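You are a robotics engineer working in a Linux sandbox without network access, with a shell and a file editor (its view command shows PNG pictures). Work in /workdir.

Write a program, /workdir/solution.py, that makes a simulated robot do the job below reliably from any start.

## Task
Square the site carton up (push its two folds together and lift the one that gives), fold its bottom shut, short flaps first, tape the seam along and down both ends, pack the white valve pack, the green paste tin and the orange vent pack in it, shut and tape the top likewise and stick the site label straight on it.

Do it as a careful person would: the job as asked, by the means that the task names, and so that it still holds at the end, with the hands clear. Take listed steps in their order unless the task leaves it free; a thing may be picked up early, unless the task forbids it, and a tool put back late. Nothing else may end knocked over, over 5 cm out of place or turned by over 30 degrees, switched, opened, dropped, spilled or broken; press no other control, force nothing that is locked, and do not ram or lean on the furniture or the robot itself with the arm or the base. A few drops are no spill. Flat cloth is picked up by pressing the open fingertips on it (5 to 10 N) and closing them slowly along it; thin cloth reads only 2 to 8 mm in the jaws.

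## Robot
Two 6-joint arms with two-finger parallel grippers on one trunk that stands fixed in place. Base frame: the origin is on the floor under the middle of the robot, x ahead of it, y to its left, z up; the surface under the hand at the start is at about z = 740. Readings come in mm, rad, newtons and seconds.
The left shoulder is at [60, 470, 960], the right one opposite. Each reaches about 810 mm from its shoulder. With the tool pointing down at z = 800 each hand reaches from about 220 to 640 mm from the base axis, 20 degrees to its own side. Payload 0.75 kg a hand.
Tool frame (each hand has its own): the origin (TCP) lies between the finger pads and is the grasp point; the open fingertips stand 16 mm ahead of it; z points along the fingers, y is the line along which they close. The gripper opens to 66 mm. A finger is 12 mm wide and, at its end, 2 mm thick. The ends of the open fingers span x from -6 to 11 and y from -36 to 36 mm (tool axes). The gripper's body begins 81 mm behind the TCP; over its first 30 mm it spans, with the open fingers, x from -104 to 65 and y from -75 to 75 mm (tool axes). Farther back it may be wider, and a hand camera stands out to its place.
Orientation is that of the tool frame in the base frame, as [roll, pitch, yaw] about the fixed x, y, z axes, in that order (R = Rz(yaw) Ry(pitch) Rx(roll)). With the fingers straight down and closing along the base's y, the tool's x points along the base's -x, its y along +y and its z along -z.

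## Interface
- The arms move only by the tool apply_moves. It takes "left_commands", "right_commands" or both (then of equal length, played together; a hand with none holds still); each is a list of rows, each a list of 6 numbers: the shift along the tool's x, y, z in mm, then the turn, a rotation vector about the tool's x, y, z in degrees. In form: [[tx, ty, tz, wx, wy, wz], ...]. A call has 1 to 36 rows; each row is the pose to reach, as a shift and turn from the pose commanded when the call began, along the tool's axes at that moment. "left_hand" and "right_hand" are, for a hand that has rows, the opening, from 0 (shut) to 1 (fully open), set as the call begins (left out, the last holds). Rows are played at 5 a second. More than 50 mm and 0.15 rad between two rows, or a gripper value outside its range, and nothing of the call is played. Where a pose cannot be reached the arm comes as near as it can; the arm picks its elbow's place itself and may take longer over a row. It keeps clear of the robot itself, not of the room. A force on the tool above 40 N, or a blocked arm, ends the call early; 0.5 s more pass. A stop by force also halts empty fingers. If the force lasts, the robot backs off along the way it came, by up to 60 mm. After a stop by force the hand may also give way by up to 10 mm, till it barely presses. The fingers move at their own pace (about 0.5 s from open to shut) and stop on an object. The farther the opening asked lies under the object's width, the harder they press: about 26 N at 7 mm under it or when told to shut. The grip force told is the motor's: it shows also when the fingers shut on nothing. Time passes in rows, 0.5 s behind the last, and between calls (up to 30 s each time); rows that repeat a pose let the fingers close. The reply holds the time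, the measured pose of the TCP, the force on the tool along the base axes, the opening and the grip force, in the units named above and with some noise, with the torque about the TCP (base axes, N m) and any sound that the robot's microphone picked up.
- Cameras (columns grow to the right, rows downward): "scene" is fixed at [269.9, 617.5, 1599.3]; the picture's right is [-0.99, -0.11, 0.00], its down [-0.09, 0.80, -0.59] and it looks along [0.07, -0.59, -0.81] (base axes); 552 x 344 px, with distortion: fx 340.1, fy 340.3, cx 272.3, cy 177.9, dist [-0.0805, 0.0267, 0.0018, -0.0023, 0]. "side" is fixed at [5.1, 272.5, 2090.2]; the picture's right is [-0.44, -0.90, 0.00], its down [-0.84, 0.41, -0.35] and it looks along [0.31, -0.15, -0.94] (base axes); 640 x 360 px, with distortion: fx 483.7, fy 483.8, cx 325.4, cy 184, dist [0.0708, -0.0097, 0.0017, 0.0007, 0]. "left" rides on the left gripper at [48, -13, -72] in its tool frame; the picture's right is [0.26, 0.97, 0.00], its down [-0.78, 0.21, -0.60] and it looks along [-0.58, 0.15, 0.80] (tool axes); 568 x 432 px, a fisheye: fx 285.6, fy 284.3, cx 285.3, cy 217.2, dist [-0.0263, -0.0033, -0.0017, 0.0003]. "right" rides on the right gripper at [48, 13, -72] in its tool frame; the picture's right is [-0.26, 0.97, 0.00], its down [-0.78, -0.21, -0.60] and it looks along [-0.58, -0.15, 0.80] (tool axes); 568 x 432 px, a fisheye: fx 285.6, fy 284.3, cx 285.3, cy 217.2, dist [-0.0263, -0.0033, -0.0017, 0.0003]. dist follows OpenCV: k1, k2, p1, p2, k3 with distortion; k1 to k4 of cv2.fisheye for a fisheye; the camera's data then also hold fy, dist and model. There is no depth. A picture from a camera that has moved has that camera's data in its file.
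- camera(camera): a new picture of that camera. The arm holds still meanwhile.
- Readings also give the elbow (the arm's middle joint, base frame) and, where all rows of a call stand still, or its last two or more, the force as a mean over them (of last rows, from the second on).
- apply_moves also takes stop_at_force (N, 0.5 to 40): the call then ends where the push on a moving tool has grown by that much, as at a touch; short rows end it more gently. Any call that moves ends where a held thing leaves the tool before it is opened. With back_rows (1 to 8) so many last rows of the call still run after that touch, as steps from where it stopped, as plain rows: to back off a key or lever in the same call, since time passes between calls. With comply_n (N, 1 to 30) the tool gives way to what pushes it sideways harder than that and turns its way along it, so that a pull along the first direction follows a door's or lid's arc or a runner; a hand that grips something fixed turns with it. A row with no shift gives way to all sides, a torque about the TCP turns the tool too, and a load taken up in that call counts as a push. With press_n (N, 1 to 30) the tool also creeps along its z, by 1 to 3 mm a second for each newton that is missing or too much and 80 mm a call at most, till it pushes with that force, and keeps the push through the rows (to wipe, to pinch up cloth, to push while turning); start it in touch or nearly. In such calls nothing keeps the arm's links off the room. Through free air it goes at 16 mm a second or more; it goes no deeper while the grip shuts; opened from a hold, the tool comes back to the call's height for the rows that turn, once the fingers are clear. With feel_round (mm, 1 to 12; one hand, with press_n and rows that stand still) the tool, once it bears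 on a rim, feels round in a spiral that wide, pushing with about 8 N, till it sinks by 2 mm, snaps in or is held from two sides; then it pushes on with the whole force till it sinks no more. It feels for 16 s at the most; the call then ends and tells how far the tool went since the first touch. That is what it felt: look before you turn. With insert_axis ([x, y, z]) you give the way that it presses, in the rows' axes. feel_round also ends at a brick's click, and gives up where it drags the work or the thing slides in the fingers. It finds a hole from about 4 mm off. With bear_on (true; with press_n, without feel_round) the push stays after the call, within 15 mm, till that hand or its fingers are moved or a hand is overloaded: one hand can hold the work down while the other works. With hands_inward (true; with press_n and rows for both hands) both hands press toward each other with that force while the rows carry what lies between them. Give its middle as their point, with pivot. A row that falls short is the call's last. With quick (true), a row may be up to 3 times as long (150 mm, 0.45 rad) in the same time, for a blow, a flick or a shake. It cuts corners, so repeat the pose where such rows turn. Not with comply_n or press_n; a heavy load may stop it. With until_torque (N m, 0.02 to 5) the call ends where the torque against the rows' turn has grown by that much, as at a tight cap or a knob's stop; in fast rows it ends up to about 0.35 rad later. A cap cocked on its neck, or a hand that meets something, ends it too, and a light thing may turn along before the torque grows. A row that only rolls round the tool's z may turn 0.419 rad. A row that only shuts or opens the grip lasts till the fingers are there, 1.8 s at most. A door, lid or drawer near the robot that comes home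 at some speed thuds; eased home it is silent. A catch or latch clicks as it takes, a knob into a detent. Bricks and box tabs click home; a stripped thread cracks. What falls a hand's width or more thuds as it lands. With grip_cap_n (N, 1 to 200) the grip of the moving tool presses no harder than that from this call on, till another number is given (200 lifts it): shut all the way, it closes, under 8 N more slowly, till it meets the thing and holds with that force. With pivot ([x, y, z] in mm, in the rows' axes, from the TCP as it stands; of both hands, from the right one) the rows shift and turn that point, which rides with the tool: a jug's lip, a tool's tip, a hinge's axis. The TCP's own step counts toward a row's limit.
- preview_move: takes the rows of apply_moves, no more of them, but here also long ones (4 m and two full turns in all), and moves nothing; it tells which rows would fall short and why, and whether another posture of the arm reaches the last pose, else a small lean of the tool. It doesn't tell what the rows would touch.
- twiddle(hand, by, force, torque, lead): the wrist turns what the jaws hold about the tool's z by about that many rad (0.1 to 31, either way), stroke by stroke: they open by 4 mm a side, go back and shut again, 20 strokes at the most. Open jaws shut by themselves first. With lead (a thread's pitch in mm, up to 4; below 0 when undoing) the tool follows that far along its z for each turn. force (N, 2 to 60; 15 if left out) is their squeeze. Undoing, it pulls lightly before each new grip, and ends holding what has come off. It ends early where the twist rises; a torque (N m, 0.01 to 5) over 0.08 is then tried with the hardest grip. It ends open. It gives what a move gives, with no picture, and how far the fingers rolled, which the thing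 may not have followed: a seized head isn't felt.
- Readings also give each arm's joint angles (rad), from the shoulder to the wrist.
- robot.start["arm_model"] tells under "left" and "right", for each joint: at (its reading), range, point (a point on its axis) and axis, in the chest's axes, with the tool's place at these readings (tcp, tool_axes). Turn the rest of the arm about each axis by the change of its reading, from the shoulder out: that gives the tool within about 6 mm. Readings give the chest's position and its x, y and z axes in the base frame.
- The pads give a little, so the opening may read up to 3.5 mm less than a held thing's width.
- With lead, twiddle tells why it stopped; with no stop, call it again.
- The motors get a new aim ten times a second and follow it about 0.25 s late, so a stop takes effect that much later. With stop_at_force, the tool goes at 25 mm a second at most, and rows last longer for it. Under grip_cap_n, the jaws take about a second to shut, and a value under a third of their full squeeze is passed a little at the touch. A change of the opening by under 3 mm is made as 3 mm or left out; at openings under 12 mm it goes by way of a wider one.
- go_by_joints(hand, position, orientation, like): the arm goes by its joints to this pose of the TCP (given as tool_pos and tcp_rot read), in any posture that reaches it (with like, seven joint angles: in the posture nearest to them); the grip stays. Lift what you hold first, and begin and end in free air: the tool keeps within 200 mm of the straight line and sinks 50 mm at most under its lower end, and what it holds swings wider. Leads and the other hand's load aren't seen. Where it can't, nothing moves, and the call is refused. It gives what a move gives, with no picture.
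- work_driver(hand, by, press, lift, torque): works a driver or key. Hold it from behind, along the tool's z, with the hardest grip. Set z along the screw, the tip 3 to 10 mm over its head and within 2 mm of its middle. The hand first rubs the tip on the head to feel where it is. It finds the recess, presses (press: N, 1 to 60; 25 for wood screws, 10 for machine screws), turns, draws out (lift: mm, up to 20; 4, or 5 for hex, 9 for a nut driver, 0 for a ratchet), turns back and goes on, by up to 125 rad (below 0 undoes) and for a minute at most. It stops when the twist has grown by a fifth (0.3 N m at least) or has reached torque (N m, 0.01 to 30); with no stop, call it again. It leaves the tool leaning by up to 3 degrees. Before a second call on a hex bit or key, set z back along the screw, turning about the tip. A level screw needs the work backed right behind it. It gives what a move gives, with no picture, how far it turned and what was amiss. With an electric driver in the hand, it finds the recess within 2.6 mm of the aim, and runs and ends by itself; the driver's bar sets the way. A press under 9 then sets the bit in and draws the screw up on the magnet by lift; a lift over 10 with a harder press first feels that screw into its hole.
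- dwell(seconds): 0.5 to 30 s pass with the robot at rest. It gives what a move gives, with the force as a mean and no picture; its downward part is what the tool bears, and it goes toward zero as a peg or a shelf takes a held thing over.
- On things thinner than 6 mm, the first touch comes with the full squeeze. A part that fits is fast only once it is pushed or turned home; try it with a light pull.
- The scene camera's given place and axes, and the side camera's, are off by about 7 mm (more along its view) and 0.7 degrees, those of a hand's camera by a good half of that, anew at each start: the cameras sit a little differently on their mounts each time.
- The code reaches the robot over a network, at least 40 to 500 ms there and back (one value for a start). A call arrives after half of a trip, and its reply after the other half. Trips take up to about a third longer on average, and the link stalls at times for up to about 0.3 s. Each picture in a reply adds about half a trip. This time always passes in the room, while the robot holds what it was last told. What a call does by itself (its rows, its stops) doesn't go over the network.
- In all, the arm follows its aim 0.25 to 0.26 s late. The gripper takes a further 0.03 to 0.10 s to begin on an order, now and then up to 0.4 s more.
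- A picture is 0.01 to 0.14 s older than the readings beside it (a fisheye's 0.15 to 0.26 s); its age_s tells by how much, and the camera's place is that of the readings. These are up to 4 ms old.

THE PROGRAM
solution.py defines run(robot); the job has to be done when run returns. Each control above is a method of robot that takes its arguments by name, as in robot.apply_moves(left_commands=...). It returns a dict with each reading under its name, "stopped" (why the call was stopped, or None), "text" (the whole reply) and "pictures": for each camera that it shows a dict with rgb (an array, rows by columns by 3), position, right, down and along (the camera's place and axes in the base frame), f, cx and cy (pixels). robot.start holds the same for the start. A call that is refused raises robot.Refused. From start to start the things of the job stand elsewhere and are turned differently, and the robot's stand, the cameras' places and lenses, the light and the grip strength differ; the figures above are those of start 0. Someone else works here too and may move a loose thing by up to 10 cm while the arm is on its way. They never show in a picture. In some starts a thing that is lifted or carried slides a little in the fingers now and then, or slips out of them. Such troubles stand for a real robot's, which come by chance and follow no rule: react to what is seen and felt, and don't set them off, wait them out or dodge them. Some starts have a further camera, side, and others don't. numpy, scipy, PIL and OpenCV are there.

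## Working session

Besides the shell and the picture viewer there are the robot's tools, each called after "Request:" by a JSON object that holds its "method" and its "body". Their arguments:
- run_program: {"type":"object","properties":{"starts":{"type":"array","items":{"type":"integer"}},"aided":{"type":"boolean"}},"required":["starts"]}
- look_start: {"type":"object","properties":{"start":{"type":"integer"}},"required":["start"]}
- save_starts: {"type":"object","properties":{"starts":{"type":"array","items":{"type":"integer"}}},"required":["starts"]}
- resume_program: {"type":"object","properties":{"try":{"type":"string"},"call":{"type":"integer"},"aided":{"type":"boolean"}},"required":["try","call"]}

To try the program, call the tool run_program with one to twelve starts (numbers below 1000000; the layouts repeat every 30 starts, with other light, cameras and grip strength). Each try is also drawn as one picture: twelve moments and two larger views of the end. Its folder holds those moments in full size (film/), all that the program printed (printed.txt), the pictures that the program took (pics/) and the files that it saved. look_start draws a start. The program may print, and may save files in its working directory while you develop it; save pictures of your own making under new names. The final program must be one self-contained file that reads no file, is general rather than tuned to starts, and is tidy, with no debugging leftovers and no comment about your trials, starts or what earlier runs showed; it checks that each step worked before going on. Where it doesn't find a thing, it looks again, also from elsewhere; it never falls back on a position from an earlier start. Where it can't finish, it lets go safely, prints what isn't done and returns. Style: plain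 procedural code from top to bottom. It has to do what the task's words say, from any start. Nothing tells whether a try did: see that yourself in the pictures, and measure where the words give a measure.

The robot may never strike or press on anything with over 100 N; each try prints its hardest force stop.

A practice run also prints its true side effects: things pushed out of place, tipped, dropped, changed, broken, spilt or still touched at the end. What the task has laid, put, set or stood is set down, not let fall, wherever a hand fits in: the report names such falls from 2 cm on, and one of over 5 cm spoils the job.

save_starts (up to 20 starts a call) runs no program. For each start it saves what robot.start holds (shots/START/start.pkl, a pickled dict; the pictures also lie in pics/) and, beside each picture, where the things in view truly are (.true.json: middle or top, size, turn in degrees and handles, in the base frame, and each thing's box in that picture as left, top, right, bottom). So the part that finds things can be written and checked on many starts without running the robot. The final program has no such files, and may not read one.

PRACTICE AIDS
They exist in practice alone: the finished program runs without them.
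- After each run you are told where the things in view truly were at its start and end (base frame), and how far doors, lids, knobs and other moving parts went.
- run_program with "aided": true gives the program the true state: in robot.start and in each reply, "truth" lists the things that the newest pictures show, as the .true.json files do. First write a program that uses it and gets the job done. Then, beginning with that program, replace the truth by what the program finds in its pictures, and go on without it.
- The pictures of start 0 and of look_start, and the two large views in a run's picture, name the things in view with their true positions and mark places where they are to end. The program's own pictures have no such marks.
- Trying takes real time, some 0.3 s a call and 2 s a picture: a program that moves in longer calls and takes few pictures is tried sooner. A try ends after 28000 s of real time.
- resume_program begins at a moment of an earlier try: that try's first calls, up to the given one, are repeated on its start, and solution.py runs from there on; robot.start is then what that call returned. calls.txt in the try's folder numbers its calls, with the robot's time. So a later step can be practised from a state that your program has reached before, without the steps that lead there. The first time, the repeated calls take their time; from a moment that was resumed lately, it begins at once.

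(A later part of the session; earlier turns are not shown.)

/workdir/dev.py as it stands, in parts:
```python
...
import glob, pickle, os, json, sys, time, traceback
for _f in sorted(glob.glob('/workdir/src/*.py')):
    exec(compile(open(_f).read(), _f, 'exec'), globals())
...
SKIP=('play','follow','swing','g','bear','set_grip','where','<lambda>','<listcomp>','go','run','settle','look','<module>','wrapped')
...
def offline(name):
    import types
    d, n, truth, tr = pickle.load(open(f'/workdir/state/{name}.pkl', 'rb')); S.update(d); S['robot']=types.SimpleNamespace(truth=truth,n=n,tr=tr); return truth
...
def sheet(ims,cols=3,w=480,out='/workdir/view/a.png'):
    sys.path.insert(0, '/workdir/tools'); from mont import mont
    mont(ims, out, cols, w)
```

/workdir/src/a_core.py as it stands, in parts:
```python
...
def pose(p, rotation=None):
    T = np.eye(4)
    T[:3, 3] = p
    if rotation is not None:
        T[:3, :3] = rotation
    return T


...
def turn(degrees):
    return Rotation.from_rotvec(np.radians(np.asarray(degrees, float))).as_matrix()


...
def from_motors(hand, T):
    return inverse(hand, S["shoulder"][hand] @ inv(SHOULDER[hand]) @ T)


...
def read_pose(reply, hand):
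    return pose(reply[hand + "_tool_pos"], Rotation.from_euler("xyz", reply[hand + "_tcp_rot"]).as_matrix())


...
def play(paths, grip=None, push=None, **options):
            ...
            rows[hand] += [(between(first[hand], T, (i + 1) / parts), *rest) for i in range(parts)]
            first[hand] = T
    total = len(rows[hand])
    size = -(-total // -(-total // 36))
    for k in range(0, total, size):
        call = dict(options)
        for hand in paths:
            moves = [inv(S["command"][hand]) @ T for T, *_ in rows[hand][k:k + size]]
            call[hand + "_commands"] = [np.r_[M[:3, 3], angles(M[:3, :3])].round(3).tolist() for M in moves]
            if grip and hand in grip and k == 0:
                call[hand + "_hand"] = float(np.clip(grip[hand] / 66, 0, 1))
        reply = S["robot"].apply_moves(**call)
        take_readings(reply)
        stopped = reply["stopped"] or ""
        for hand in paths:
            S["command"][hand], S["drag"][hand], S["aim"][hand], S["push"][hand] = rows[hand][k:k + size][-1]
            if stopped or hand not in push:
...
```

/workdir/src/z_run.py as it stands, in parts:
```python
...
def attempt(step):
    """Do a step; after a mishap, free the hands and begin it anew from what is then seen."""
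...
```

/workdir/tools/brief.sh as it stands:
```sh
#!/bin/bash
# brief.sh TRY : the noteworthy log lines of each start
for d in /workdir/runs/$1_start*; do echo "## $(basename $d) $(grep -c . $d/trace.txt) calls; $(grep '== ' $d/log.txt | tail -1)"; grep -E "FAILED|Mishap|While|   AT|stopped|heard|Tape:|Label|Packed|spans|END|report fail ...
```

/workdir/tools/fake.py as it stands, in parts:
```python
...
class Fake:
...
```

Request:
{"method": "run_program", "body": {"starts": [0,1,3,5,7,8], "aided": true}}

```text
start 0: the program ran to its end; ended at 534 s after 265 calls; force stops 3, the hardest at 47 N; side effects: none; picture: runs/068_start0/film.png
truly, at the start (base frame, mm): site carton middle [462.0, -67.0, 742.0], turned -129.0 degrees; white valve pack middle [324.0, 153.0, 759.0], turned -93.0 degrees; site carton inside top [428.0, -39.0, 818.0], turned -129.0 degrees; green paste tin middle [417.0, 369.0, 758.0], turned 136.0 degrees; orange vent pack middle [303.0, 369.0, 756.0], turned 7.0 degrees; site label middle [481.0, 210.0, 815.0], turned -122.0 degrees; site carton back bottom flap middle [299.0, -127.0, 751.0], turned to 0.0 degrees (shut 90.0, open 0.0); site carton back wall middle [368.0, -184.0, 751.0], turned to 178.0 degrees (shut 90.0, open 0.0); site carton front bottom flap middle [393.0, -11.0, 742.0], turned to 0.0 degrees (shut 90.0, open 0.0); site carton left bottom flap middle [419.0, 14.0, 748.0], turned to 0.0 degrees (shut 90.0, open 0.0); site carton left wall middle [484.0, -40.0, 748.0], turned to 2.0 degrees (shut 90.0, open 0.0); site carton back top flap middle [436.0, -240.0, 751.0], turned to 0.0 degrees (shut 90.0, open 0.0); label feeder middle [503.0, 196.0, 777.0], turned -122.0 degrees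; site carton front top flap middle [531.0, -123.0, 742.0], turned to 0.0 degrees (shut 90.0, open 0.0); site carton left top flap middle [550.0, -94.0, 748.0], turned to 0.0 degrees (shut 90.0, open 0.0); blue tape gun middle [409.0, -432.0, 769.0], turned 14.0 degrees
truly, at the end (base frame, mm): site carton middle [447.0, -244.0, 742.0], turned -95.0 degrees; white valve pack middle [321.0, 159.0, 759.0], turned -144.0 degrees; site carton inside top [403.0, -240.0, 818.0], turned -95.0 degrees; green paste tin middle [417.0, 369.0, 758.0], turned 136.0 degrees; orange vent pack middle [303.0, 369.0, 756.0], turned 7.0 degrees; site label middle [481.0, 210.0, 815.0], turned -122.0 degrees; site carton back bottom flap middle [345.0, -385.0, 751.0], turned to -0.0 degrees (shut 90.0, open 0.0); site carton back wall middle [433.0, -393.0, 751.0], turned to 178.0 degrees (shut 90.0, open 0.0); site carton back top flap middle [521.0, -401.0, 751.0], turned to 0.2 degrees (shut 90.0, open 0.0); blue tape gun middle [550.0, -701.0, 769.0], turned 14.0 degrees
truly, parts that move: site carton back bottom flap turns from 90 (shut) to 0 (open) degrees: 0 at the start, 0 to 0.1 on the way, -0 at the end; site carton back wall turns from 90 (shut) to 0 (open) degrees: 178 at the start, 168 to 178 on the way, 178 at the end; site carton front bottom flap turns from 90 (shut) to 0 (open) degrees: 0 at the start, 0 to 0.2 on the way, 0.1 at the end; site carton left bottom flap turns from 90 (shut) to 0 (open) degrees: 0 at the start, 0 to 0.3 on the way, 0.2 at the end; site carton left wall turns from 90 (shut) to 0 (open) degrees: 2 at the start, 2 to 12 on the way, 2 at the end; site carton back top flap turns from 90 (shut) to 0 (open) degrees: 0 at the start, 0 to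 0.2 on the way, 0.2 at the end; site carton front top flap turns from 90 (shut) to 0 (open) degrees: 0 at the start, 0 to 0.2 on the way, 0.1 at the end; site carton left top flap turns from 90 (shut) to 0 (open) degrees: 0 at the start, 0 to 0.2 on the way, 0.1 at the end

start 1: the program ran to its end; ended at 2727 s after 1089 calls; force stops 0; side effects: none; picture: runs/068_start1/film.png
truly, at the start (base frame, mm): site carton middle [291.0, -157.0, 742.0], turned -75.0 degrees; white valve pack middle [283.0, 149.0, 759.0], turned -95.0 degrees; site carton inside top [248.0, -168.0, 818.0], turned -75.0 degrees; green paste tin middle [378.0, 182.0, 758.0], turned 69.0 degrees; orange vent pack middle [307.0, 47.0, 756.0], turned -37.0 degrees; site label middle [499.0, 118.0, 815.0], turned -79.0 degrees; site carton back wall middle [330.0, -302.0, 751.0], turned to 178.0 degrees (shut 90.0, open 0.0); site carton back top flap middle [415.0, -279.0, 751.0], turned to 0.0 degrees (shut 90.0, open 0.0); label feeder middle [524.0, 123.0, 777.0], turned -79.0 degrees; site carton front top flap middle [377.0, -134.0, 742.0], turned to 0.0 degrees (shut 90.0, open 0.0); site carton right wall middle [339.0, -336.0, 744.0], turned to 2.0 degrees (shut 90.0, open 0.0); site carton right top flap middle [421.0, -314.0, 744.0], turned to -0.0 degrees (shut 90.0, open 0.0); site carton left wall middle [282.0, -123.0, 748.0], turned to 2.0 degrees (shut 90.0, open 0.0); site carton left top flap middle [364.0, -101.0, 748.0], turned to 0.0 degrees (shut 90.0, open 0.0); site carton back bottom flap middle [244.0, -325.0, 751.0], turned to 0.0 degrees (shut 90.0, open 0.0); site carton front bottom flap middle [205.0, -180.0, 742.0], turned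 to 0.0 degrees (shut 90.0, open 0.0)
truly, at the end (base frame, mm): site carton middle [467.0, -101.0, 792.0], turned -44.0 degrees; white valve pack middle [373.0, -100.0, 766.0], turned -131.0 degrees; green paste tin middle [485.0, -174.0, 765.0], turned 52.0 degrees; orange vent pack middle [428.0, -135.0, 759.0], turned -133.0 degrees; site label middle [434.0, -131.0, 845.0], turned -135.0 degrees; blue tape gun middle [465.0, -487.0, 769.0], turned 9.0 degrees; site carton right top flap middle [466.0, -206.0, 839.0], turned to 90.0 degrees (shut 90.0, open 0.0); site carton back top flap middle [385.0, -183.0, 843.0], turned to 90.1 degrees (shut 90.0, open 0.0); site carton back wall middle [359.0, -211.0, 792.0], turned to 89.1 degrees (shut 90.0, open 0.0)
truly, parts that move: site carton back wall turns from 90 (shut) to 0 (open) degrees: 178 at the start, 45 to 178 on the way, 89.1 at the end; site carton back top flap turns from 90 (shut) to 0 (open) degrees: 0 at the start, -2.8 to 90.3 on the way, 90.1 at the end; site carton front top flap turns from 90 (shut) to 0 (open) degrees: 0 at the start, -1.4 to 90.3 on the way, 90.3 at the end; site carton right wall turns from 90 (shut) to 0 (open) degrees: 2 at the start, 2 to 91.4 on the way, 90.9 at the end; site carton right top flap turns from 90 (shut) to 0 (open) degrees: -0 at the start, -0 to 128.8 on the way, 90 at the end; site carton left wall turns from 90 (shut) to 0 (open) degrees: 2 at the start, 2 to 135 on the way, 90.9 at the end; site carton left top flap turns from 90 (shut) to 0 (open) degrees: 0 at the start, 0 to 127.7 on the way, 90 at the end; site carton back bottom flap turns from 90 (shut) to 0 (open) degrees: 0 at the start, -1.1 to 90.3 on the way, 90 at the end

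start 3: the program ran to its end; ended at 3154 s after 1251 calls; force stops 1, the hardest at 41 N; side effects: none; picture: runs/068_start3/film.png
truly, at the start (base frame, mm): site carton middle [415.0, 25.0, 742.0], turned -90.0 degrees; white valve pack middle [358.0, 182.0, 759.0], turned 168.0 degrees; site carton inside top [370.0, 25.0, 818.0], turned -90.0 degrees; green paste tin middle [583.0, 135.0, 758.0], turned -13.0 degrees; orange vent pack middle [320.0, 335.0, 756.0], turned 155.0 degrees; site label middle [530.0, 250.0, 815.0], turned -90.0 degrees; site carton front bottom flap middle [326.0, 25.0, 742.0], turned to 0.0 degrees (shut 90.0, open 0.0); site carton back bottom flap middle [326.0, -125.0, 751.0], turned to 0.0 degrees (shut 90.0, open 0.0); site carton left bottom flap middle [330.0, 60.0, 748.0], turned to 0.0 degrees (shut 90.0, open 0.0); site carton right bottom flap middle [330.0, -160.0, 744.0], turned to -0.0 degrees (shut 90.0, open 0.0); site carton back wall middle [415.0, -125.0, 751.0], turned to 178.0 degrees (shut 90.0, open 0.0); site carton left wall middle [415.0, 60.0, 748.0], turned to 2.0 degrees (shut 90.0, open 0.0); site carton right wall middle [415.0, -160.0, 744.0], turned to 2.0 degrees (shut 90.0, open 0.0); site carton front top flap middle [504.0, 25.0, 742.0], turned to 0.0 degrees (shut 90.0, open 0.0); site carton left top flap middle [500.0, 60.0, 748.0], turned to 0.0 degrees (shut 90.0, open 0.0); site carton back top flap middle [504.0, -125.0, 751.0], turned to 0.0 degrees (shut 90.0, open 0.0)
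truly, at the end (base frame, mm): site carton middle [300.0, -209.0, 866.0], turned -15.0 degrees; white valve pack middle [422.0, 360.0, 759.0], turned 142.0 degrees; site carton inside top [320.0, -135.0, 911.0], turned -15.0 degrees; green paste tin middle [582.0, 380.0, 758.0], turned -88.0 degrees; orange vent pack middle [320.0, 335.0, 756.0], turned 155.0 degrees; site label middle [530.0, 250.0, 815.0], turned -90.0 degrees; blue tape gun middle [485.0, -518.0, 769.0], turned 6.0 degrees; site carton front bottom flap middle [310.0, -172.0, 917.0], turned to 90.0 degrees (shut 90.0, open 0.0); site carton right bottom flap middle [391.0, -154.0, 913.0], turned to 90.0 degrees (shut 90.0, open 0.0); site carton right wall middle [428.0, -163.0, 866.0], turned to 90.0 degrees (shut 90.0, open 0.0)
truly, parts that move: site carton front bottom flap turns from 90 (shut) to 0 (open) degrees: 0 at the start, -12.5 to 90.3 on the way, 90 at the end; site carton back bottom flap turns from 90 (shut) to 0 (open) degrees: 0 at the start, -36.6 to 90.3 on the way, 90.3 at the end; site carton left bottom flap turns from 90 (shut) to 0 (open) degrees: 0 at the start, 0 to 138.5 on the way, 90 at the end; site carton right bottom flap turns from 90 (shut) to 0 (open) degrees: -0 at the start, -0.1 to 133.6 on the way, 90 at the end; site carton back wall turns from 90 (shut) to 0 (open) degrees: 178 at the start, 45 to 178 on the way, 90 at the end; site carton left wall turns from 90 (shut) to 0 (open) degrees: 2 at the start, 2 to 135 on the way, 90 at the end; site carton right wall turns from 90 (shut) to 0 (open) degrees: 2 at the start, 2 to 135 on the way, 90 at the end; site carton front top flap turns from 90 (shut) to 0 (open) degrees: 0 at the start, -3.5 to 14.8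 on the way, 6.4 at the end

start 5: the program ran to its end; ended at 555 s after 261 calls; force stops 0; side effects: none; picture: runs/068_start5/film.png
truly, at the start (base frame, mm): site carton middle [423.0, -116.0, 742.0], turned -94.0 degrees; white valve pack middle [445.0, 146.0, 759.0], turned 69.0 degrees; site carton inside top [378.0, -113.0, 818.0], turned -94.0 degrees; green paste tin middle [532.0, 293.0, 758.0], turned 38.0 degrees; orange vent pack middle [309.0, 281.0, 756.0], turned -130.0 degrees; site label middle [562.0, 133.0, 815.0], turned -76.0 degrees; label feeder middle [588.0, 139.0, 777.0], turned -76.0 degrees; site carton left bottom flap middle [340.0, -75.0, 748.0], turned to 0.0 degrees (shut 90.0, open 0.0); site carton front bottom flap middle [334.0, -110.0, 742.0], turned to 0.0 degrees (shut 90.0, open 0.0); site carton back bottom flap middle [325.0, -260.0, 751.0], turned to 0.0 degrees (shut 90.0, open 0.0); site carton left wall middle [425.0, -81.0, 748.0], turned to 2.0 degrees (shut 90.0, open 0.0); site carton back wall middle [414.0, -265.0, 751.0], turned to 178.0 degrees (shut 90.0, open 0.0); site carton left top flap middle [510.0, -86.0, 748.0], turned to 0.0 degrees (shut 90.0, open 0.0); site carton front top flap middle [512.0, -121.0, 742.0], turned to 0.0 degrees (shut 90.0, open 0.0); site carton back top flap middle [502.0, -271.0, 751.0], turned to 0.0 degrees (shut 90.0, open 0.0); carton leaflet middle [677.0, -189.0, 873.0], turned -102.0 degrees
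truly, at the end (base frame, mm): white valve pack middle [425.0, 237.0, 759.0], turned 19.0 degrees; site carton inside top [368.0, -101.0, 818.0], turned -98.0 degrees; green paste tin middle [532.0, 293.0, 758.0], turned 38.0 degrees; orange vent pack middle [309.0, 281.0, 756.0], turned -130.0 degrees; site label middle [562.0, 133.0, 815.0], turned -76.0 degrees; blue tape gun middle [515.0, -572.0, 769.0], turned 4.0 degrees; site carton right wall middle [388.0, -291.0, 744.0], turned to 2.0 degrees (shut 90.0, open 0.0); site carton right bottom flap middle [303.0, -279.0, 745.0], turned to 0.8 degrees (shut 90.0, open 0.0); site carton right top flap middle [472.0, -302.0, 745.0], turned to 0.2 degrees (shut 90.0, open 0.0); site carton back wall middle [392.0, -256.0, 751.0], turned to 178.0 degrees (shut 90.0, open 0.0)
truly, parts that move: site carton left bottom flap turns from 90 (shut) to 0 (open) degrees: 0 at the start, 0 to 0.4 on the way, 0.4 at the end; site carton front bottom flap turns from 90 (shut) to 0 (open) degrees: 0 at the start, 0 to 0.2 on the way, 0 at the end; site carton back bottom flap turns from 90 (shut) to 0 (open) degrees: 0 at the start, -0.8 to 0.1 on the way, -0.8 at the end; site carton left wall turns from 90 (shut) to 0 (open) degrees: 2 at the start, 2 to 12.4 on the way, 2 at the end; site carton back wall turns from 90 (shut) to 0 (open) degrees: 178 at the start, 167.6 to 178 on the way, 178 at the end; site carton left top flap turns from 90 (shut) to 0 (open) degrees: 0 at the start, 0 to 0.3 on the way, 0.3 at the end; site carton front top flap turns from 90 (shut) to 0 (open) degrees: 0 at the start, 0 to 0.3 on the way, 0.1 at the end; site carton back top flap turns from 90 (shut) to 0 (open) degrees: 0 at the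 start, -0.9 to 0.2 on the way, -0.6 at the end

start 7: the program ran to its end; ended at 483 s after 246 calls; force stops 0; side effects: none; picture: runs/068_start7/film.png
truly, at the start (base frame, mm): site carton middle [436.0, -106.0, 742.0], turned -86.0 degrees; white valve pack middle [322.0, 173.0, 759.0], turned 131.0 degrees; site carton inside top [391.0, -109.0, 818.0], turned -86.0 degrees; green paste tin middle [375.0, 342.0, 758.0], turned 79.0 degrees; orange vent pack middle [455.0, 257.0, 756.0], turned -59.0 degrees; site label middle [560.0, 132.0, 815.0], turned -72.0 degrees; site carton left bottom flap middle [349.0, -77.0, 748.0], turned to 0.0 degrees (shut 90.0, open 0.0); site carton front bottom flap middle [347.0, -112.0, 742.0], turned to 0.0 degrees (shut 90.0, open 0.0); site carton left wall middle [434.0, -71.0, 748.0], turned to 2.0 degrees (shut 90.0, open 0.0); site carton back bottom flap middle [357.0, -262.0, 751.0], turned to 0.0 degrees (shut 90.0, open 0.0); site carton left top flap middle [518.0, -66.0, 748.0], turned to 0.0 degrees (shut 90.0, open 0.0); site carton back wall middle [445.0, -256.0, 751.0], turned to 178.0 degrees (shut 90.0, open 0.0); site carton front top flap middle [525.0, -101.0, 742.0], turned to 0.0 degrees (shut 90.0, open 0.0); site carton right bottom flap middle [363.0, -296.0, 744.0], turned to -0.0 degrees (shut 90.0, open 0.0); site carton right wall middle [448.0, -291.0, 744.0], turned to 2.0 degrees (shut 90.0, open 0.0); site carton back top flap middle [534.0, -250.0, 751.0], turned to 0.0 degrees (shut 90.0, open 0.0)
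truly, at the end (base frame, mm): site carton middle [421.0, -138.0, 742.0], turned -81.0 degrees; white valve pack middle [325.0, 182.0, 759.0], turned -179.0 degrees; site carton inside top [377.0, -145.0, 818.0], turned -81.0 degrees; green paste tin middle [375.0, 342.0, 758.0], turned 79.0 degrees; orange vent pack middle [455.0, 257.0, 756.0], turned -59.0 degrees; site label middle [560.0, 132.0, 815.0], turned -72.0 degrees; blue tape gun middle [445.0, -623.0, 769.0], turned 14.0 degrees; site carton right bottom flap middle [367.0, -334.0, 744.0], turned to -0.0 degrees (shut 90.0, open 0.0); site carton back bottom flap middle [358.0, -300.0, 751.0], turned to -0.3 degrees (shut 90.0, open 0.0); site carton back wall middle [446.0, -286.0, 751.0], turned to 178.0 degrees (shut 90.0, open 0.0)
truly, parts that move: site carton left bottom flap turns from 90 (shut) to 0 (open) degrees: 0 at the start, 0 to 0.4 on the way, 0.3 at the end; site carton front bottom flap turns from 90 (shut) to 0 (open) degrees: 0 at the start, 0 to 0.3 on the way, 0.1 at the end; site carton left wall turns from 90 (shut) to 0 (open) degrees: 2 at the start, 2 to 12.3 on the way, 2 at the end; site carton back bottom flap turns from 90 (shut) to 0 (open) degrees: 0 at the start, -0.5 to 0.3 on the way, -0.3 at the end; site carton left top flap turns from 90 (shut) to 0 (open) degrees: 0 at the start, 0 to 0.4 on the way, 0.4 at the end; site carton back wall turns from 90 (shut) to 0 (open) degrees: 178 at the start, 167.7 to 178 on the way, 178 at the end; site carton front top flap turns from 90 (shut) to 0 (open) degrees: 0 at the start, 0 to 0 on the way, -0 at the end; site carton right bottom flap turns from 90 (shut) to 0 (open) degrees: -0 at the start, -0 to 0.3 on the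 way, -0 at the end

start 8: the program ran to its end; ended at 475 s after 224 calls; force stops 0; side effects: none; picture: runs/068_start8/film.png
truly, at the start (base frame, mm): white valve pack middle [437.0, 188.0, 759.0], turned 77.0 degrees; site carton inside top [492.0, -154.0, 818.0], turned -95.0 degrees; green paste tin middle [501.0, 67.0, 758.0], turned -51.0 degrees; orange vent pack middle [617.0, 264.0, 756.0], turned -139.0 degrees; site label middle [630.0, 100.0, 815.0], turned -90.0 degrees; site carton front bottom flap middle [448.0, -150.0, 742.0], turned to 0.0 degrees (shut 90.0, open 0.0); site carton left bottom flap middle [455.0, -115.0, 748.0], turned to 0.0 degrees (shut 90.0, open 0.0); site carton back bottom flap middle [436.0, -299.0, 751.0], turned to 0.0 degrees (shut 90.0, open 0.0); site carton left wall middle [540.0, -122.0, 748.0], turned to 2.0 degrees (shut 90.0, open 0.0); site carton back wall middle [525.0, -307.0, 751.0], turned to 178.0 degrees (shut 90.0, open 0.0); site carton left top flap middle [624.0, -129.0, 748.0], turned to 0.0 degrees (shut 90.0, open 0.0); site carton front top flap middle [625.0, -165.0, 742.0], turned to 0.0 degrees (shut 90.0, open 0.0); site carton back top flap middle [613.0, -314.0, 751.0], turned to 0.0 degrees (shut 90.0, open 0.0); label feeder middle [656.0, 100.0, 777.0], turned -90.0 degrees; blue tape gun middle [519.0, -531.0, 769.0], turned 10.0 degrees
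truly, at the end (base frame, mm): site carton middle [442.0, -162.0, 742.0], turned -98.0 degrees; white valve pack middle [515.0, 363.0, 759.0], turned 177.0 degrees; site carton inside top [398.0, -156.0, 818.0], turned -98.0 degrees; green paste tin middle [395.0, 382.0, 758.0], turned -49.0 degrees; orange vent pack middle [617.0, 264.0, 756.0], turned -139.0 degrees; site label middle [630.0, 100.0, 815.0], turned -90.0 degrees; site carton right wall middle [417.0, -346.0, 744.0], turned to 2.0 degrees (shut 90.0, open 0.0); site carton right bottom flap middle [333.0, -334.0, 744.0], turned to -0.0 degrees (shut 90.0, open 0.0); blue tape gun middle [568.0, -544.0, 769.0], turned 15.0 degrees; site carton back wall middle [422.0, -311.0, 751.0], turned to 178.0 degrees (shut 90.0, open 0.0); site carton back bottom flap middle [334.0, -299.0, 751.0], turned to 0.0 degrees (shut 90.0, open 0.0); site carton back top flap middle [510.0, -323.0, 751.0], turned to 0.0 degrees (shut 90.0, open 0.0)
truly, parts that move: site carton front bottom flap turns from 90 (shut) to 0 (open) degrees: 0 at the start, 0 to 0 on the way, 0 at the end; site carton left bottom flap turns from 90 (shut) to 0 (open) degrees: 0 at the start, 0 to 0 on the way, 0 at the end; site carton back bottom flap turns from 90 (shut) to 0 (open) degrees: 0 at the start, 0 to 0 on the way, 0 at the end; site carton left wall turns from 90 (shut) to 0 (open) degrees: 2 at the start, 2 to 2 on the way, 2 at the end; site carton back wall turns from 90 (shut) to 0 (open) degrees: 178 at the start, 178 to 178 on the way, 178 at the end; site carton left top flap turns from 90 (shut) to 0 (open) degrees: 0 at the start, 0 to 0 on the way, 0 at the end; site carton front top flap turns from 90 (shut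) to 0 (open) degrees: 0 at the start, 0 to 0 on the way, 0 at the end; site carton back top flap turns from 90 (shut) to 0 (open) degrees: 0 at the start, 0 to 0 on the way, 0 at the end
```

```bash
cd /workdir; N=16 tools/brief.sh 068
```

```text
## 068_start0 265 calls;  144 == 2 square the carton up t=291
 159 [stopped: stopped in row 1 (right hand): the arm was blocked; the commanded pose is now the measured square_up/open_fold ]
 159 Mishap: stopped in row 1 (right hand): the arm was blocked; the commanded pose is now the measured one
 159 AT open_fold:83 < square_up:128 < attempt:61
 204 spans 301.9 349.7
 218 [stopped: stopped in row 5 (right hand): the force on the tool passed its limit at 41 N (the reading square_up/fold_over ]
 218 Mishap: stopped in row 5 (right hand): the force on the tool passed its limit at 41 N (the readings are from after the stop); the commanded pose is now the measured 
 218 AT fold_over:109 < square_up:133 < attempt:61
 237 [stopped: stopped in row 3 (right hand): the force on the tool passed its limit at 47 N (the reading square_up/fold_over ]
 237 Mishap: stopped in row 3 (right hand): the force on the tool passed its limit at 47 N (the readings are from after the stop); the commanded pose is now the measured 
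 237 AT fold_over:109 < square_up:133 < attempt:61
 256 [stopped: stopped in row 4 (right hand): the force on the tool passed its limit at 42 N (the reading square_up/fold_over ]
 256 Mishap: stopped in row 4 (right hand): the force on the tool passed its limit at 42 N (the readings are from after the stop); the commanded pose is now the measured 
 256 AT fold_over:109 < square_up:133 < attempt:61
 264 FAILED Trouble('too many mishaps') attempt:70 < go:141
## 068_start1 1089 calls; 1087 == 14 clear the hands t=2720
 121 [stopped: stopped in row 5 (right hand): the arm was blocked; the commanded pose is now the measured square_up/open_fold ]
 121 Mishap: stopped in row 5 (right hand): the arm was blocked; the commanded pose is now the measured one
 121 AT open_fold:82 < square_up:128 < attempt:61
 149 [stopped: stopped in row 5 (right hand): the arm was blocked; the commanded pose is now the measured square_up/open_fold ]
 149 Mishap: stopped in row 5 (right hand): the arm was blocked; the commanded pose is now the measured one
 149 AT open_fold:82 < square_up:128 < attempt:61
 193 [stopped: stopped in row 5 (right hand): the arm was blocked; the commanded pose is now the measured square_up/open_fold ]
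 193 Mishap: stopped in row 5 (right hand): the arm was blocked; the commanded pose is now the measured one
 193 AT open_fold:82 < square_up:128 < attempt:61
 238 spans 344.5 348.5
 424 [ ['heard: snap'] lay_gun/travel ]
 440 Tape: 227 mm along the seam, and down the ends 62 mm and 54 mm
 737 [ ['heard: snap, rip, rip'] tape_seam/roll ]
 741 [ ['heard: snap, rip, rip, rip'] tape_seam/roll ]
 762 [ ['heard: snap'] lay_gun/travel ]
 777 Tape: 207 mm along the seam, and down the ends 70 mm and 70 mm
## 068_start3 1251 calls;  386 == 5 tape the bottom t=818
 148 spans 346.8 349.3
 187 [stopped: stopped in row 14 (right hand): the held thing left the tool; the commanded pose is now th square_up/fold_over ]
 203 [stopped: stopped in row 4 (right hand): the force on the tool passed its limit at 41 N (the reading stand_up/carry_carton ]
 203 Mishap: stopped in row 4 (right hand): the force on the tool passed its limit at 41 N (the readings are from after the stop); the commanded pose is now the measured 
 203 AT carry_carton:160 < stand_up:145 < attempt:61
 229 Mishap: the carton does not look as it should
 229 AT see_carton:97 < stand_up:142 < attempt:61
 312 [stopped: stopped in row 11 (left hand): the arm was blocked; the commanded pose is now the measured shut_end/fold_back_flap ]
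 312 Mishap: stopped in row 11 (left hand): the arm was blocked; the commanded pose is now the measured one
 312 AT fold_back_flap:54 < shut_end:120 < attempt:61
 433 [ ['heard: snap'] lay_gun/travel ]
 449 Tape: 223 mm along the seam, and down the ends 44 mm and 14 mm
 505 [ ['heard: snap'] lay_gun/travel ]
 521 Tape: 221 mm along the seam, and down the ends 64 mm and 8 mm
 550 Mishap: the right arm cannot reach along its way
 550 AT solved:317 < roll:137 < tape_seam:155 < tape_shut:206 < attempt:61
## 068_start5 261 calls;  106 == 2 square the carton up t=238
 120 [stopped: stopped in row 5 (left hand): the arm was blocked; the commanded pose is now the measured square_up/open_fold ]
 120 Mishap: stopped in row 5 (left hand): the arm was blocked; the commanded pose is now the measured one
 120 AT open_fold:82 < square_up:128 < attempt:61
 124 [ ['heard: thud'] lift_clear/withdraw ]
 180 [stopped: stopped in row 5 (left hand): the arm was blocked; the commanded pose is now the measured square_up/open_fold ]
 180 Mishap: stopped in row 5 (left hand): the arm was blocked; the commanded pose is now the measured one
 180 AT open_fold:82 < square_up:128 < attempt:61
 208 [stopped: stopped in row 5 (left hand): the arm was blocked; the commanded pose is now the measured square_up/open_fold ]
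 208 Mishap: stopped in row 5 (left hand): the arm was blocked; the commanded pose is now the measured one
 208 AT open_fold:82 < square_up:128 < attempt:61
 252 [stopped: stopped in row 5 (left hand): the arm was blocked; the commanded pose is now the measured square_up/open_fold ]
 252 Mishap: stopped in row 5 (left hand): the arm was blocked; the commanded pose is now the measured one
 252 AT open_fold:82 < square_up:128 < attempt:61
 260 FAILED Trouble('too many mishaps') attempt:70 < go:141
## 068_start7 246 calls;  106 == 2 square the carton up t=216
 120 [stopped: stopped in row 5 (right hand): the arm was blocked; the commanded pose is now the measured square_up/open_fold ]
 120 Mishap: stopped in row 5 (right hand): the arm was blocked; the commanded pose is now the measured one
 120 AT open_fold:82 < square_up:128 < attempt:61
 148 [stopped: stopped in row 5 (right hand): the arm was blocked; the commanded pose is now the measured square_up/open_fold ]
 148 Mishap: stopped in row 5 (right hand): the arm was blocked; the commanded pose is now the measured one
 148 AT open_fold:82 < square_up:128 < attempt:61
 192 [stopped: stopped in row 5 (right hand): the arm was blocked; the commanded pose is now the measured square_up/open_fold ]
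 192 Mishap: stopped in row 5 (right hand): the arm was blocked; the commanded pose is now the measured one
 192 AT open_fold:82 < square_up:128 < attempt:61
 196 [ ['heard: thud'] lift_clear/withdraw ]
 237 [stopped: stopped in row 1 (right hand): the arm was blocked; the commanded pose is now the measured square_up/open_fold ]
 237 Mishap: stopped in row 1 (right hand): the arm was blocked; the commanded pose is now the measured one
 237 AT open_fold:83 < square_up:128 < attempt:61
 245 FAILED Trouble('too many mishaps') attempt:70 < go:141
## 068_start8 224 calls;   45 == 1 make room t=92
 155 Mishap: the goods cannot be moved out of the carton's way
 155 AT make_room:112 < prepare_squaring:46 < attempt:61
 175 Mishap: the goods cannot be moved out of the carton's way
 175 AT make_room:112 < prepare_squaring:46 < attempt:61
 195 Mishap: the goods cannot be moved out of the carton's way
 195 AT make_room:112 < prepare_squaring:46 < attempt:61
 215 Mishap: the goods cannot be moved out of the carton's way
 215 AT make_room:112 < prepare_squaring:46 < attempt:61
 223 FAILED Trouble('too many mishaps') attempt:70 < go:141
```

```bash
cd /workdir; for s in 1 5 7; do sed -n '114,120p' runs/068_start$s/trace.txt; done; sed -n '232,238p' runs/068_start1/trace.txt; sed -n '142,148p' runs/068_start3/trace.txt; head -c 600 runs/068_start1/calls.txt; sed -n 120,122p runs/068_start1/calls.txt | cut -c1-300
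```

```text
--
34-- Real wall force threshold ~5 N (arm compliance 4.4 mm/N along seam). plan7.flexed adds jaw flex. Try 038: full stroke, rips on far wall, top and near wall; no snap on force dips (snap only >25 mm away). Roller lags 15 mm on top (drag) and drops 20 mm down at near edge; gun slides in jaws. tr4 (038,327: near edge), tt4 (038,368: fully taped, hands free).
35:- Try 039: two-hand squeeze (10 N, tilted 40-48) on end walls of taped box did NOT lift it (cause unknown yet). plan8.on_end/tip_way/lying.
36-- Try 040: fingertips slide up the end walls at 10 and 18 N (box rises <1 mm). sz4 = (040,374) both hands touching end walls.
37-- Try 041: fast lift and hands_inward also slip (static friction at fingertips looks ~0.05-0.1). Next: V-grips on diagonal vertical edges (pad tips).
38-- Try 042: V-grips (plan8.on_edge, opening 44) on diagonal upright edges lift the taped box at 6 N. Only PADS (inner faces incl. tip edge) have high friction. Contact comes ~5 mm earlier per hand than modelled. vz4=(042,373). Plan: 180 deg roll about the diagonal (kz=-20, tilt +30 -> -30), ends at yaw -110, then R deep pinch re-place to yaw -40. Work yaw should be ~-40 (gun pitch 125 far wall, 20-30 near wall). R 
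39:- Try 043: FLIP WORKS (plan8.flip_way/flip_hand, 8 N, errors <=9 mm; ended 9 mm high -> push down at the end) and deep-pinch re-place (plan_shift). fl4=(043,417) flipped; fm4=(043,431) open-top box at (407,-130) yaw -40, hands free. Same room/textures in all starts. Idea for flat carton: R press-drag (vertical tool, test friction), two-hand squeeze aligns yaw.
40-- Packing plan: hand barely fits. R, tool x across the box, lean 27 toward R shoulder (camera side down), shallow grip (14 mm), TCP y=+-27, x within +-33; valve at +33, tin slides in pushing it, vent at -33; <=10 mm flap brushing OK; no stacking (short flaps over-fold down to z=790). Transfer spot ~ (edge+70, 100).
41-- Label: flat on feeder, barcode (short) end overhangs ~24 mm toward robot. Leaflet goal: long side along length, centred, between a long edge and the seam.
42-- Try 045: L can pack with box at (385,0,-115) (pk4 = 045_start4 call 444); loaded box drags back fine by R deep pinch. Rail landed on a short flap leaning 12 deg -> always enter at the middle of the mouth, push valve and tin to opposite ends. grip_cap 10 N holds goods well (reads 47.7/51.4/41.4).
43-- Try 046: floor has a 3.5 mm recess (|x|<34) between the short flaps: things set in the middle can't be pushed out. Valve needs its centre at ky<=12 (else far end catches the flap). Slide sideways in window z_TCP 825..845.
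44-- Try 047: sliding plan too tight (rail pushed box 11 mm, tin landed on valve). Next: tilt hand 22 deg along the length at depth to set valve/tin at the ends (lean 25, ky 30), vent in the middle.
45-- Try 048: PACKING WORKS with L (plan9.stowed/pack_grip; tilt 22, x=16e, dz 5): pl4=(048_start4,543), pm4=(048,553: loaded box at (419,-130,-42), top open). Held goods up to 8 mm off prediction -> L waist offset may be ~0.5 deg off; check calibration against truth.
--
61-- Try 061: whole job ran through on start 4 (1737 s sim). Issues: tin let fall 2 cm; carton z estimate drifts; 'snap' at start of top tape.
62:- ctx 10: tools/stub.sh "args of go" writes the dev stub, tools/build.py builds the real solution.py, tools/fake.py replays a try offline. "blocked" seems to be joint lag growth >0.1 rad within ONE call. Any stop resets both commands to measured (squeeze lost). Start 2 is a slip start.
114 apply_ open_fold:76  R5 [ 507. -524.  782.] F[ 9. -3. -6.] w24.0 
115 apply_ open_fold:77  R6 [ 503. -502.  776.] F[ 9. -3. -4.] w24.0 
116 apply_ open_fold:78  L9 [ 377. -140.  756.] F[-7. 15.  5.] w0.0 R9 [ 500. -493.  773.] F[ 9. -3. -4.] w24.1 
117 apply_ open_fold:79  L4 [ 376. -143.  757.] F[-5. 10. -1.] w0.0 R4 [ 499. -493.  773.] F[ 6. -6. -3.] w24.9 
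118 apply_ open_fold:80  L7 [ 376. -143.  757.] F[-4.  9. -1.] w0.0 R7 [ 501. -492.  798.] F[ 3. -6. -4.] w25.1 
119 apply_ open_fold:82  L5 [ 376. -143.  756.] F[-2.  8. -2.] w0.0 R5 [ 501. -491.  799.] F[ 11. -15.  -1.] w26.1 
120 apply_ open_fold:82  L5 [ 375. -143.  757.] F[-5. 14. -1.] w0.0 R5 [ 499. -491.  798.] F[  7. -17.   3.] w26.4 
114 apply_ open_fold:77  R6 [ 392. -377.  774.] F[-5. -1.  4.] w24.0 
115 apply_ open_fold:78  L8 [415.   1. 755.] F[-5.  8.  5.] w0.0 R8 [ 394. -367.  771.] F[-2. -1.  3.] w24.0 
116 apply_ open_fold:79  L4 [414.  -1. 756.] F[-0.  7.  1.] w0.0 R4 [ 394. -366.  771.] F[-2. -6.  1.] w24.9 
117 apply_ open_fold:80  L7 [414.  -1. 756.] F[-2.  8.  1.] w0.0 R7 [ 391. -365.  794.] F[ 5. -5. -5.] w24.9 
118 apply_ open_fold:82  L5 [413.  -1. 756.] F[ 1. 11. -2.] w0.0 R5 [ 391. -364.  795.] F[ -0. -12.  -5.] w25.8 
119 apply_ open_fold:82  L5 [412.  -2. 756.] F[ 3. 16. -1.] w0.0 R5 [ 392. -364.  796.] F[  2. -18.  -3.] w26.4 
120 apply_ open_fold:82  L5 [413.  -1. 756.] F[ 0. -1. -0.] w0.0 R5 [ 393. -365.  797.] F[ 1. -0.  0.] w34.5 
114 apply_ open_fold:77  R6 [ 458. -410.  778.] F[ 1. -1.  2.] w24.4 
115 apply_ open_fold:78  L7 [415. -30. 752.] F[-7.  9.  3.] w0.0 R7 [ 458. -402.  772.] F[-6. -0.  2.] w24.4 
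116 apply_ open_fold:79  L4 [416. -31. 754.] F[-6. 11.  2.] w0.0 R4 [ 458. -402.  772.] F[-2. -6.  2.] w25.6 
117 apply_ open_fold:80  L7 [416. -31. 754.] F[-6. 12.  1.] w0.0 R7 [ 459. -401.  795.] F[ 3. -6. -5.] w25.7 
118 apply_ open_fold:82  L5 [417. -32. 754.] F[-4. 15. -0.] w0.0 R5 [ 459. -400.  798.] F[  4. -12.  -4.] w26.4 
119 apply_ open_fold:82  L5 [417. -33. 754.] F[ 5. 14. -0.] w0.0 R5 [ 459. -400.  798.] F[  7. -21.  -1.] w27.9 
120 apply_ open_fold:82  L5 [416. -33. 754.] F[-2.  1.  1.] w0.0 R5 [ 460. -402.  798.] F[ 2. -2.  0.] w24.8 
232 apply_ open_fold:78  L8 [ 347. -151.  756.] F[-7. 14.  4.] w0.0 R8 [ 528. -478.  773.] F[ 8. -2. -4.] w23.7 
233 apply_ open_fold:79  L4 [ 348. -152.  758.] F[-8. 18. -0.] w0.0 R4 [ 528. -479.  772.] F[ 7. -6. -2.] w24.8 
234 apply_ open_fold:80  L7 [ 348. -153.  759.] F[-8. 15.  1.] w0.0 R7 [ 530. -478.  798.] F[ 6. -6. -5.] w24.4 
235 apply_ open_fold:82  L5 [ 348. -153.  760.] F[-7. 14. -3.] w0.0 R5 [ 529. -478.  799.] F[  9. -11.  -1.] w25.2 
236 apply_ open_fold:82  L5 [ 348. -154.  760.] F[-9. 15. -2.] w0.0 R5 [ 528. -478.  798.] F[ 11. -17.   2.] w26.1 
237 apply_ open_fold:82  L5 [ 348. -153.  758.] F[-6. 10. -3.] w0.0 R5 [ 528. -476.  798.] F[ 10. -20.   2.] w27.3 
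238 apply_ open_fold:83  L13 [ 347. -153.  757.] F[-4. 10.  4.] w0.0 R13 [ 520. -455.  858.] F[ 6. -6. -3.] w24.9 
142 apply_ open_fold:78  L8 [422. 102. 753.] F[-5.  6.  5.] w0.0 R8 [ 432. -268.  771.] F[-6. -2.  4.] w24.0 
143 apply_ open_fold:79  L4 [423. 102. 753.] F[-4. 10.  2.] w0.0 R4 [ 432. -268.  771.] F[-0. -6. -1.] w24.6 
144 apply_ open_fold:80  L7 [423. 102. 753.] F[-5. 10.  1.] w0.0 R7 [ 430. -268.  793.] F[ 6. -4. -5.] w24.6 
145 apply_ open_fold:82  L5 [421. 101. 753.] F[ 1. 11. -3.] w0.0 R5 [ 429. -266.  794.] F[  3. -11.  -4.] w25.3 
146 apply_ open_fold:82  L5 [422. 101. 754.] F[ 3. 18. -3.] w0.0 R5 [ 430. -266.  796.] F[  4. -20.  -2.] w26.2 
147 apply_ open_fold:82  L5 [422. 101. 754.] F[ 1. 23. -3.] w0.0 R5 [ 431. -265.  798.] F[  2. -23.  -2.] w26.6 
148 apply_ open_fold:83  L13 [421. 102. 753.] F[1. 7. 3.] w0.0 R13 [ 433. -243.  856.] F[ 2. -7. -1.] w24.6 
1 3.8 s apply_moves
2 8.9 s apply_moves
3 10.3 s dwell
4 10.7 s camera
5 15.7 s apply_moves
6 17.1 s dwell
7 17.5 s camera
8 20.0 s apply_moves
9 21.4 s dwell
10 21.9 s camera
11 28.4 s apply_moves
12 29.8 s dwell
13 30.2 s camera
14 32.8 s apply_moves
15 34.2 s dwell
16 34.6 s camera
17 38.0 s apply_moves
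18 39.4 s dwell
19 39.8 s camera
20 47.4 s apply_moves
21 48.8 s dwell
22 49.2 s camera
23 53.1 s apply_moves
24 58.3 s apply_moves
25 59.7 s dwell
26 60.1 s camera
27 65.1 s apply_moves
28 66.5 s dwell
29 66.9 s camera
30 69.7 s apply_moves
31 71.1 s dwell
32 71.5 s camera
33 78.0 s apply_m120 288.1 s apply_moves
121 290.4 s apply_moves
122 290.8 s camera
```

```bash
cd /workdir; cat tools/fake.py; python3 - <<'EOF'
import pickle
k,r=pickle.load(open('/workdir/runs/068_start7/replies/120.pkl','rb')); print(r['text'][:420])
EOF
```

```text
import sys; sys.path.insert(0,'/workdir')
import dev; from dev import *
class Fake:
    class Refused(Exception): pass
    def __init__(s,tr,n,hook=None): s.tr=tr; s.n=n; s.hook=hook; s.truth={}
    def __getattr__(s,k):
        def g(**kw):
            s.n+=1; kind,r=pickle.load(open(f'/workdir/runs/{s.tr}/replies/{s.n}.pkl','rb'))
            if kind=='camera' and 'scene' in r['pictures']: return g(**kw)
            assert kind==k,(s.n,kind,k)
            for t in r.get('truth') or []: s.truth[t['name']]=dict(t,call=s.n)
            if s.hook: s.hook(k,kw,r)
            return r
        return g
clock: 242.5
left_tool_pos: [416.4, -32.6, 754.3]
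left_tcp_rot: [-2.536, 0.018, -3.091]
left_force: [-2.0, 1.4, 1.4]
left_moment: [-0.02, 0.11, -0.01]
left_grip_width: 0.0
left_finger_force: 17.6
left_joint angles: [0.841, 0.932, 0.0, 1.251, 0.7, 0.571, 0.36]
left_elbow: [244.1, 263.9, 1091.0]
right_tool_pos: [459.5, -402.2, 797.9]
right_tcp_rot: [2.595, -0.028, -3.115]
right_force: [2.2, -2.4, 0.1]
right_moment: [0.
```

```bash
cd /workdir; cat > /tmp/t3.py <<'EOF'
import sys; sys.path.insert(0,'/workdir/tools')
from fake import *
vars(dev)['print']=lambda *a:None
def hook(k,kw,r):
    if k!='apply_moves': return
    fr=[x for x in traceback.extract_stack() if '/workdir/src' in x.filename and x.name not in SKIP][-1]
    if fr.name!='open_fold' or fr.lineno not in(82,83): return
    s=f"{S['robot'].n}:{fr.lineno}"; big=0
    for h in SIDE:
        row=np.array(kw[h+'_commands'][-1 if fr.lineno==82 else 0]); C=S['command'][h]@pose(row[:3],turn(row[3:])); M=read_pose(r,h) if not r['stopped'] else read_pose(S['reply'],h)
        d=gap(M,C); dq=from_motors(h,C)-from_motors(h,M); j=np.abs(dq).argmax(); big=max(big,np.linalg.norm(d[:3]))
        s+=f"  {h[0]} {np.linalg.norm(d[:3]):.0f}mm {np.linalg.norm(d[3:]):.1f}d q{j+1}={dq[j]:.3f}"
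    if big>45: print(s,(r['stopped'] or '')[11:28])
for n in (0,1,3,5,7):
    offline(f's{n}_2'); S['robot']=Fake(f'068_start{n}',S['robot'].n,hook); print('##',n)
    try: attempt(square_up)
    except Exception as e: print(repr(e)[:60])
EOF
python3 /tmp/t3.py
```

```text
## 0
156:82  l 58mm 4.9d q1=0.053  r 35mm 3.8d q1=0.073 
157:82  l 74mm 6.3d q1=0.075  r 50mm 5.6d q1=0.106 
158:82  l 87mm 7.5d q1=0.093  r 62mm 7.0d q1=0.131 
159:83  l 79mm 6.6d q1=0.084  r 58mm 6.2d q1=0.120 row 1 (right hand
204:83  l 46mm 4.7d q2=-0.042  r 44mm 7.3d q5=-0.162 
Trouble('too many mishaps')
## 1
AssertionError((109, 'apply_moves', 'dwell'))
## 3
AssertionError((135, 'apply_moves', 'dwell'))
## 5
AssertionError((108, 'apply_moves', 'dwell'))
## 7
AssertionError((108, 'apply_moves', 'dwell'))
```

```bash
cd /workdir; sed -i "s/    offline(f's{n}_2')/    S.clear(); offline(f's{n}_2')/; s/for n in (0,1,3,5,7)/for n in (1,3,5,7)/; s/big>45/big>58/" /tmp/t3.py; python3 /tmp/t3.py
```

```text
## 1
121:82  l 59mm 6.4d q2=-0.047  r 67mm 7.3d q1=0.132 row 5 (right hand
149:82  l 61mm 6.6d q2=-0.047  r 68mm 7.0d q1=0.132 row 5 (right hand
193:82  l 56mm 5.9d q2=-0.047  r 68mm 7.6d q1=0.132 row 5 (right hand
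237:82  l 54mm 6.5d q2=-0.048  r 71mm 7.8d q1=0.129 
238:83  l 50mm 5.7d q2=-0.044  r 62mm 7.2d q5=-0.143 
## 3
146:82  l 63mm 6.2d q1=0.101  r 52mm 5.6d q1=0.106 
147:82  l 76mm 7.5d q1=0.125  r 63mm 6.7d q1=0.131 
148:83  l 70mm 7.1d q1=0.115  r 53mm 7.6d q1=0.122 
## 5
119:82  l 74mm 6.3d q1=0.111  r 36mm 4.6d q1=0.088 
120:82  l 90mm 7.6d q1=0.138  r 45mm 5.7d q1=0.111 row 5 (left hand)
179:82  l 73mm 5.9d q1=0.108  r 27mm 3.4d q1=0.074 
180:82  l 88mm 7.1d q1=0.135  r 34mm 4.3d q1=0.092 row 5 (left hand)
207:82  l 72mm 5.5d q1=0.109  r 29mm 4.0d q1=0.077 
208:82  l 87mm 6.8d q1=0.135  r 36mm 4.9d q1=0.096 row 5 (left hand)
250:82  l 58mm 4.8d q1=0.075  r 22mm 3.4d q1=0.051 
251:82  l 77mm 6.7d q1=0.108  r 31mm 4.3d q1=0.077 
252:82  l 94mm 8.0d q1=0.135  r 38mm 5.2d q1=0.097 row 5 (left hand)
Trouble('too many mishaps')
## 7
119:82  l 64mm 4.8d q1=0.083  r 50mm 5.5d q1=0.107 
120:82  l 76mm 5.8d q1=0.104  r 62mm 6.8d q1=0.134 row 5 (right hand
147:82  l 62mm 5.2d q1=0.079  r 50mm 5.6d q1=0.104 
148:82  l 74mm 6.1d q1=0.098  r 62mm 7.0d q1=0.131 row 5 (right hand
191:82  l 59mm 4.8d q1=0.071  r 50mm 5.3d q1=0.106 
192:82  l 69mm 5.6d q1=0.089  r 63mm 6.7d q1=0.133 row 5 (right hand
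236:82  l 65mm 5.8d q1=0.081  r 61mm 6.6d q1=0.131 
237:83  l 59mm 5.2d q1=0.073  r 58mm 6.1d q1=0.119 row 1 (right hand
Trouble('too many mishaps')
```

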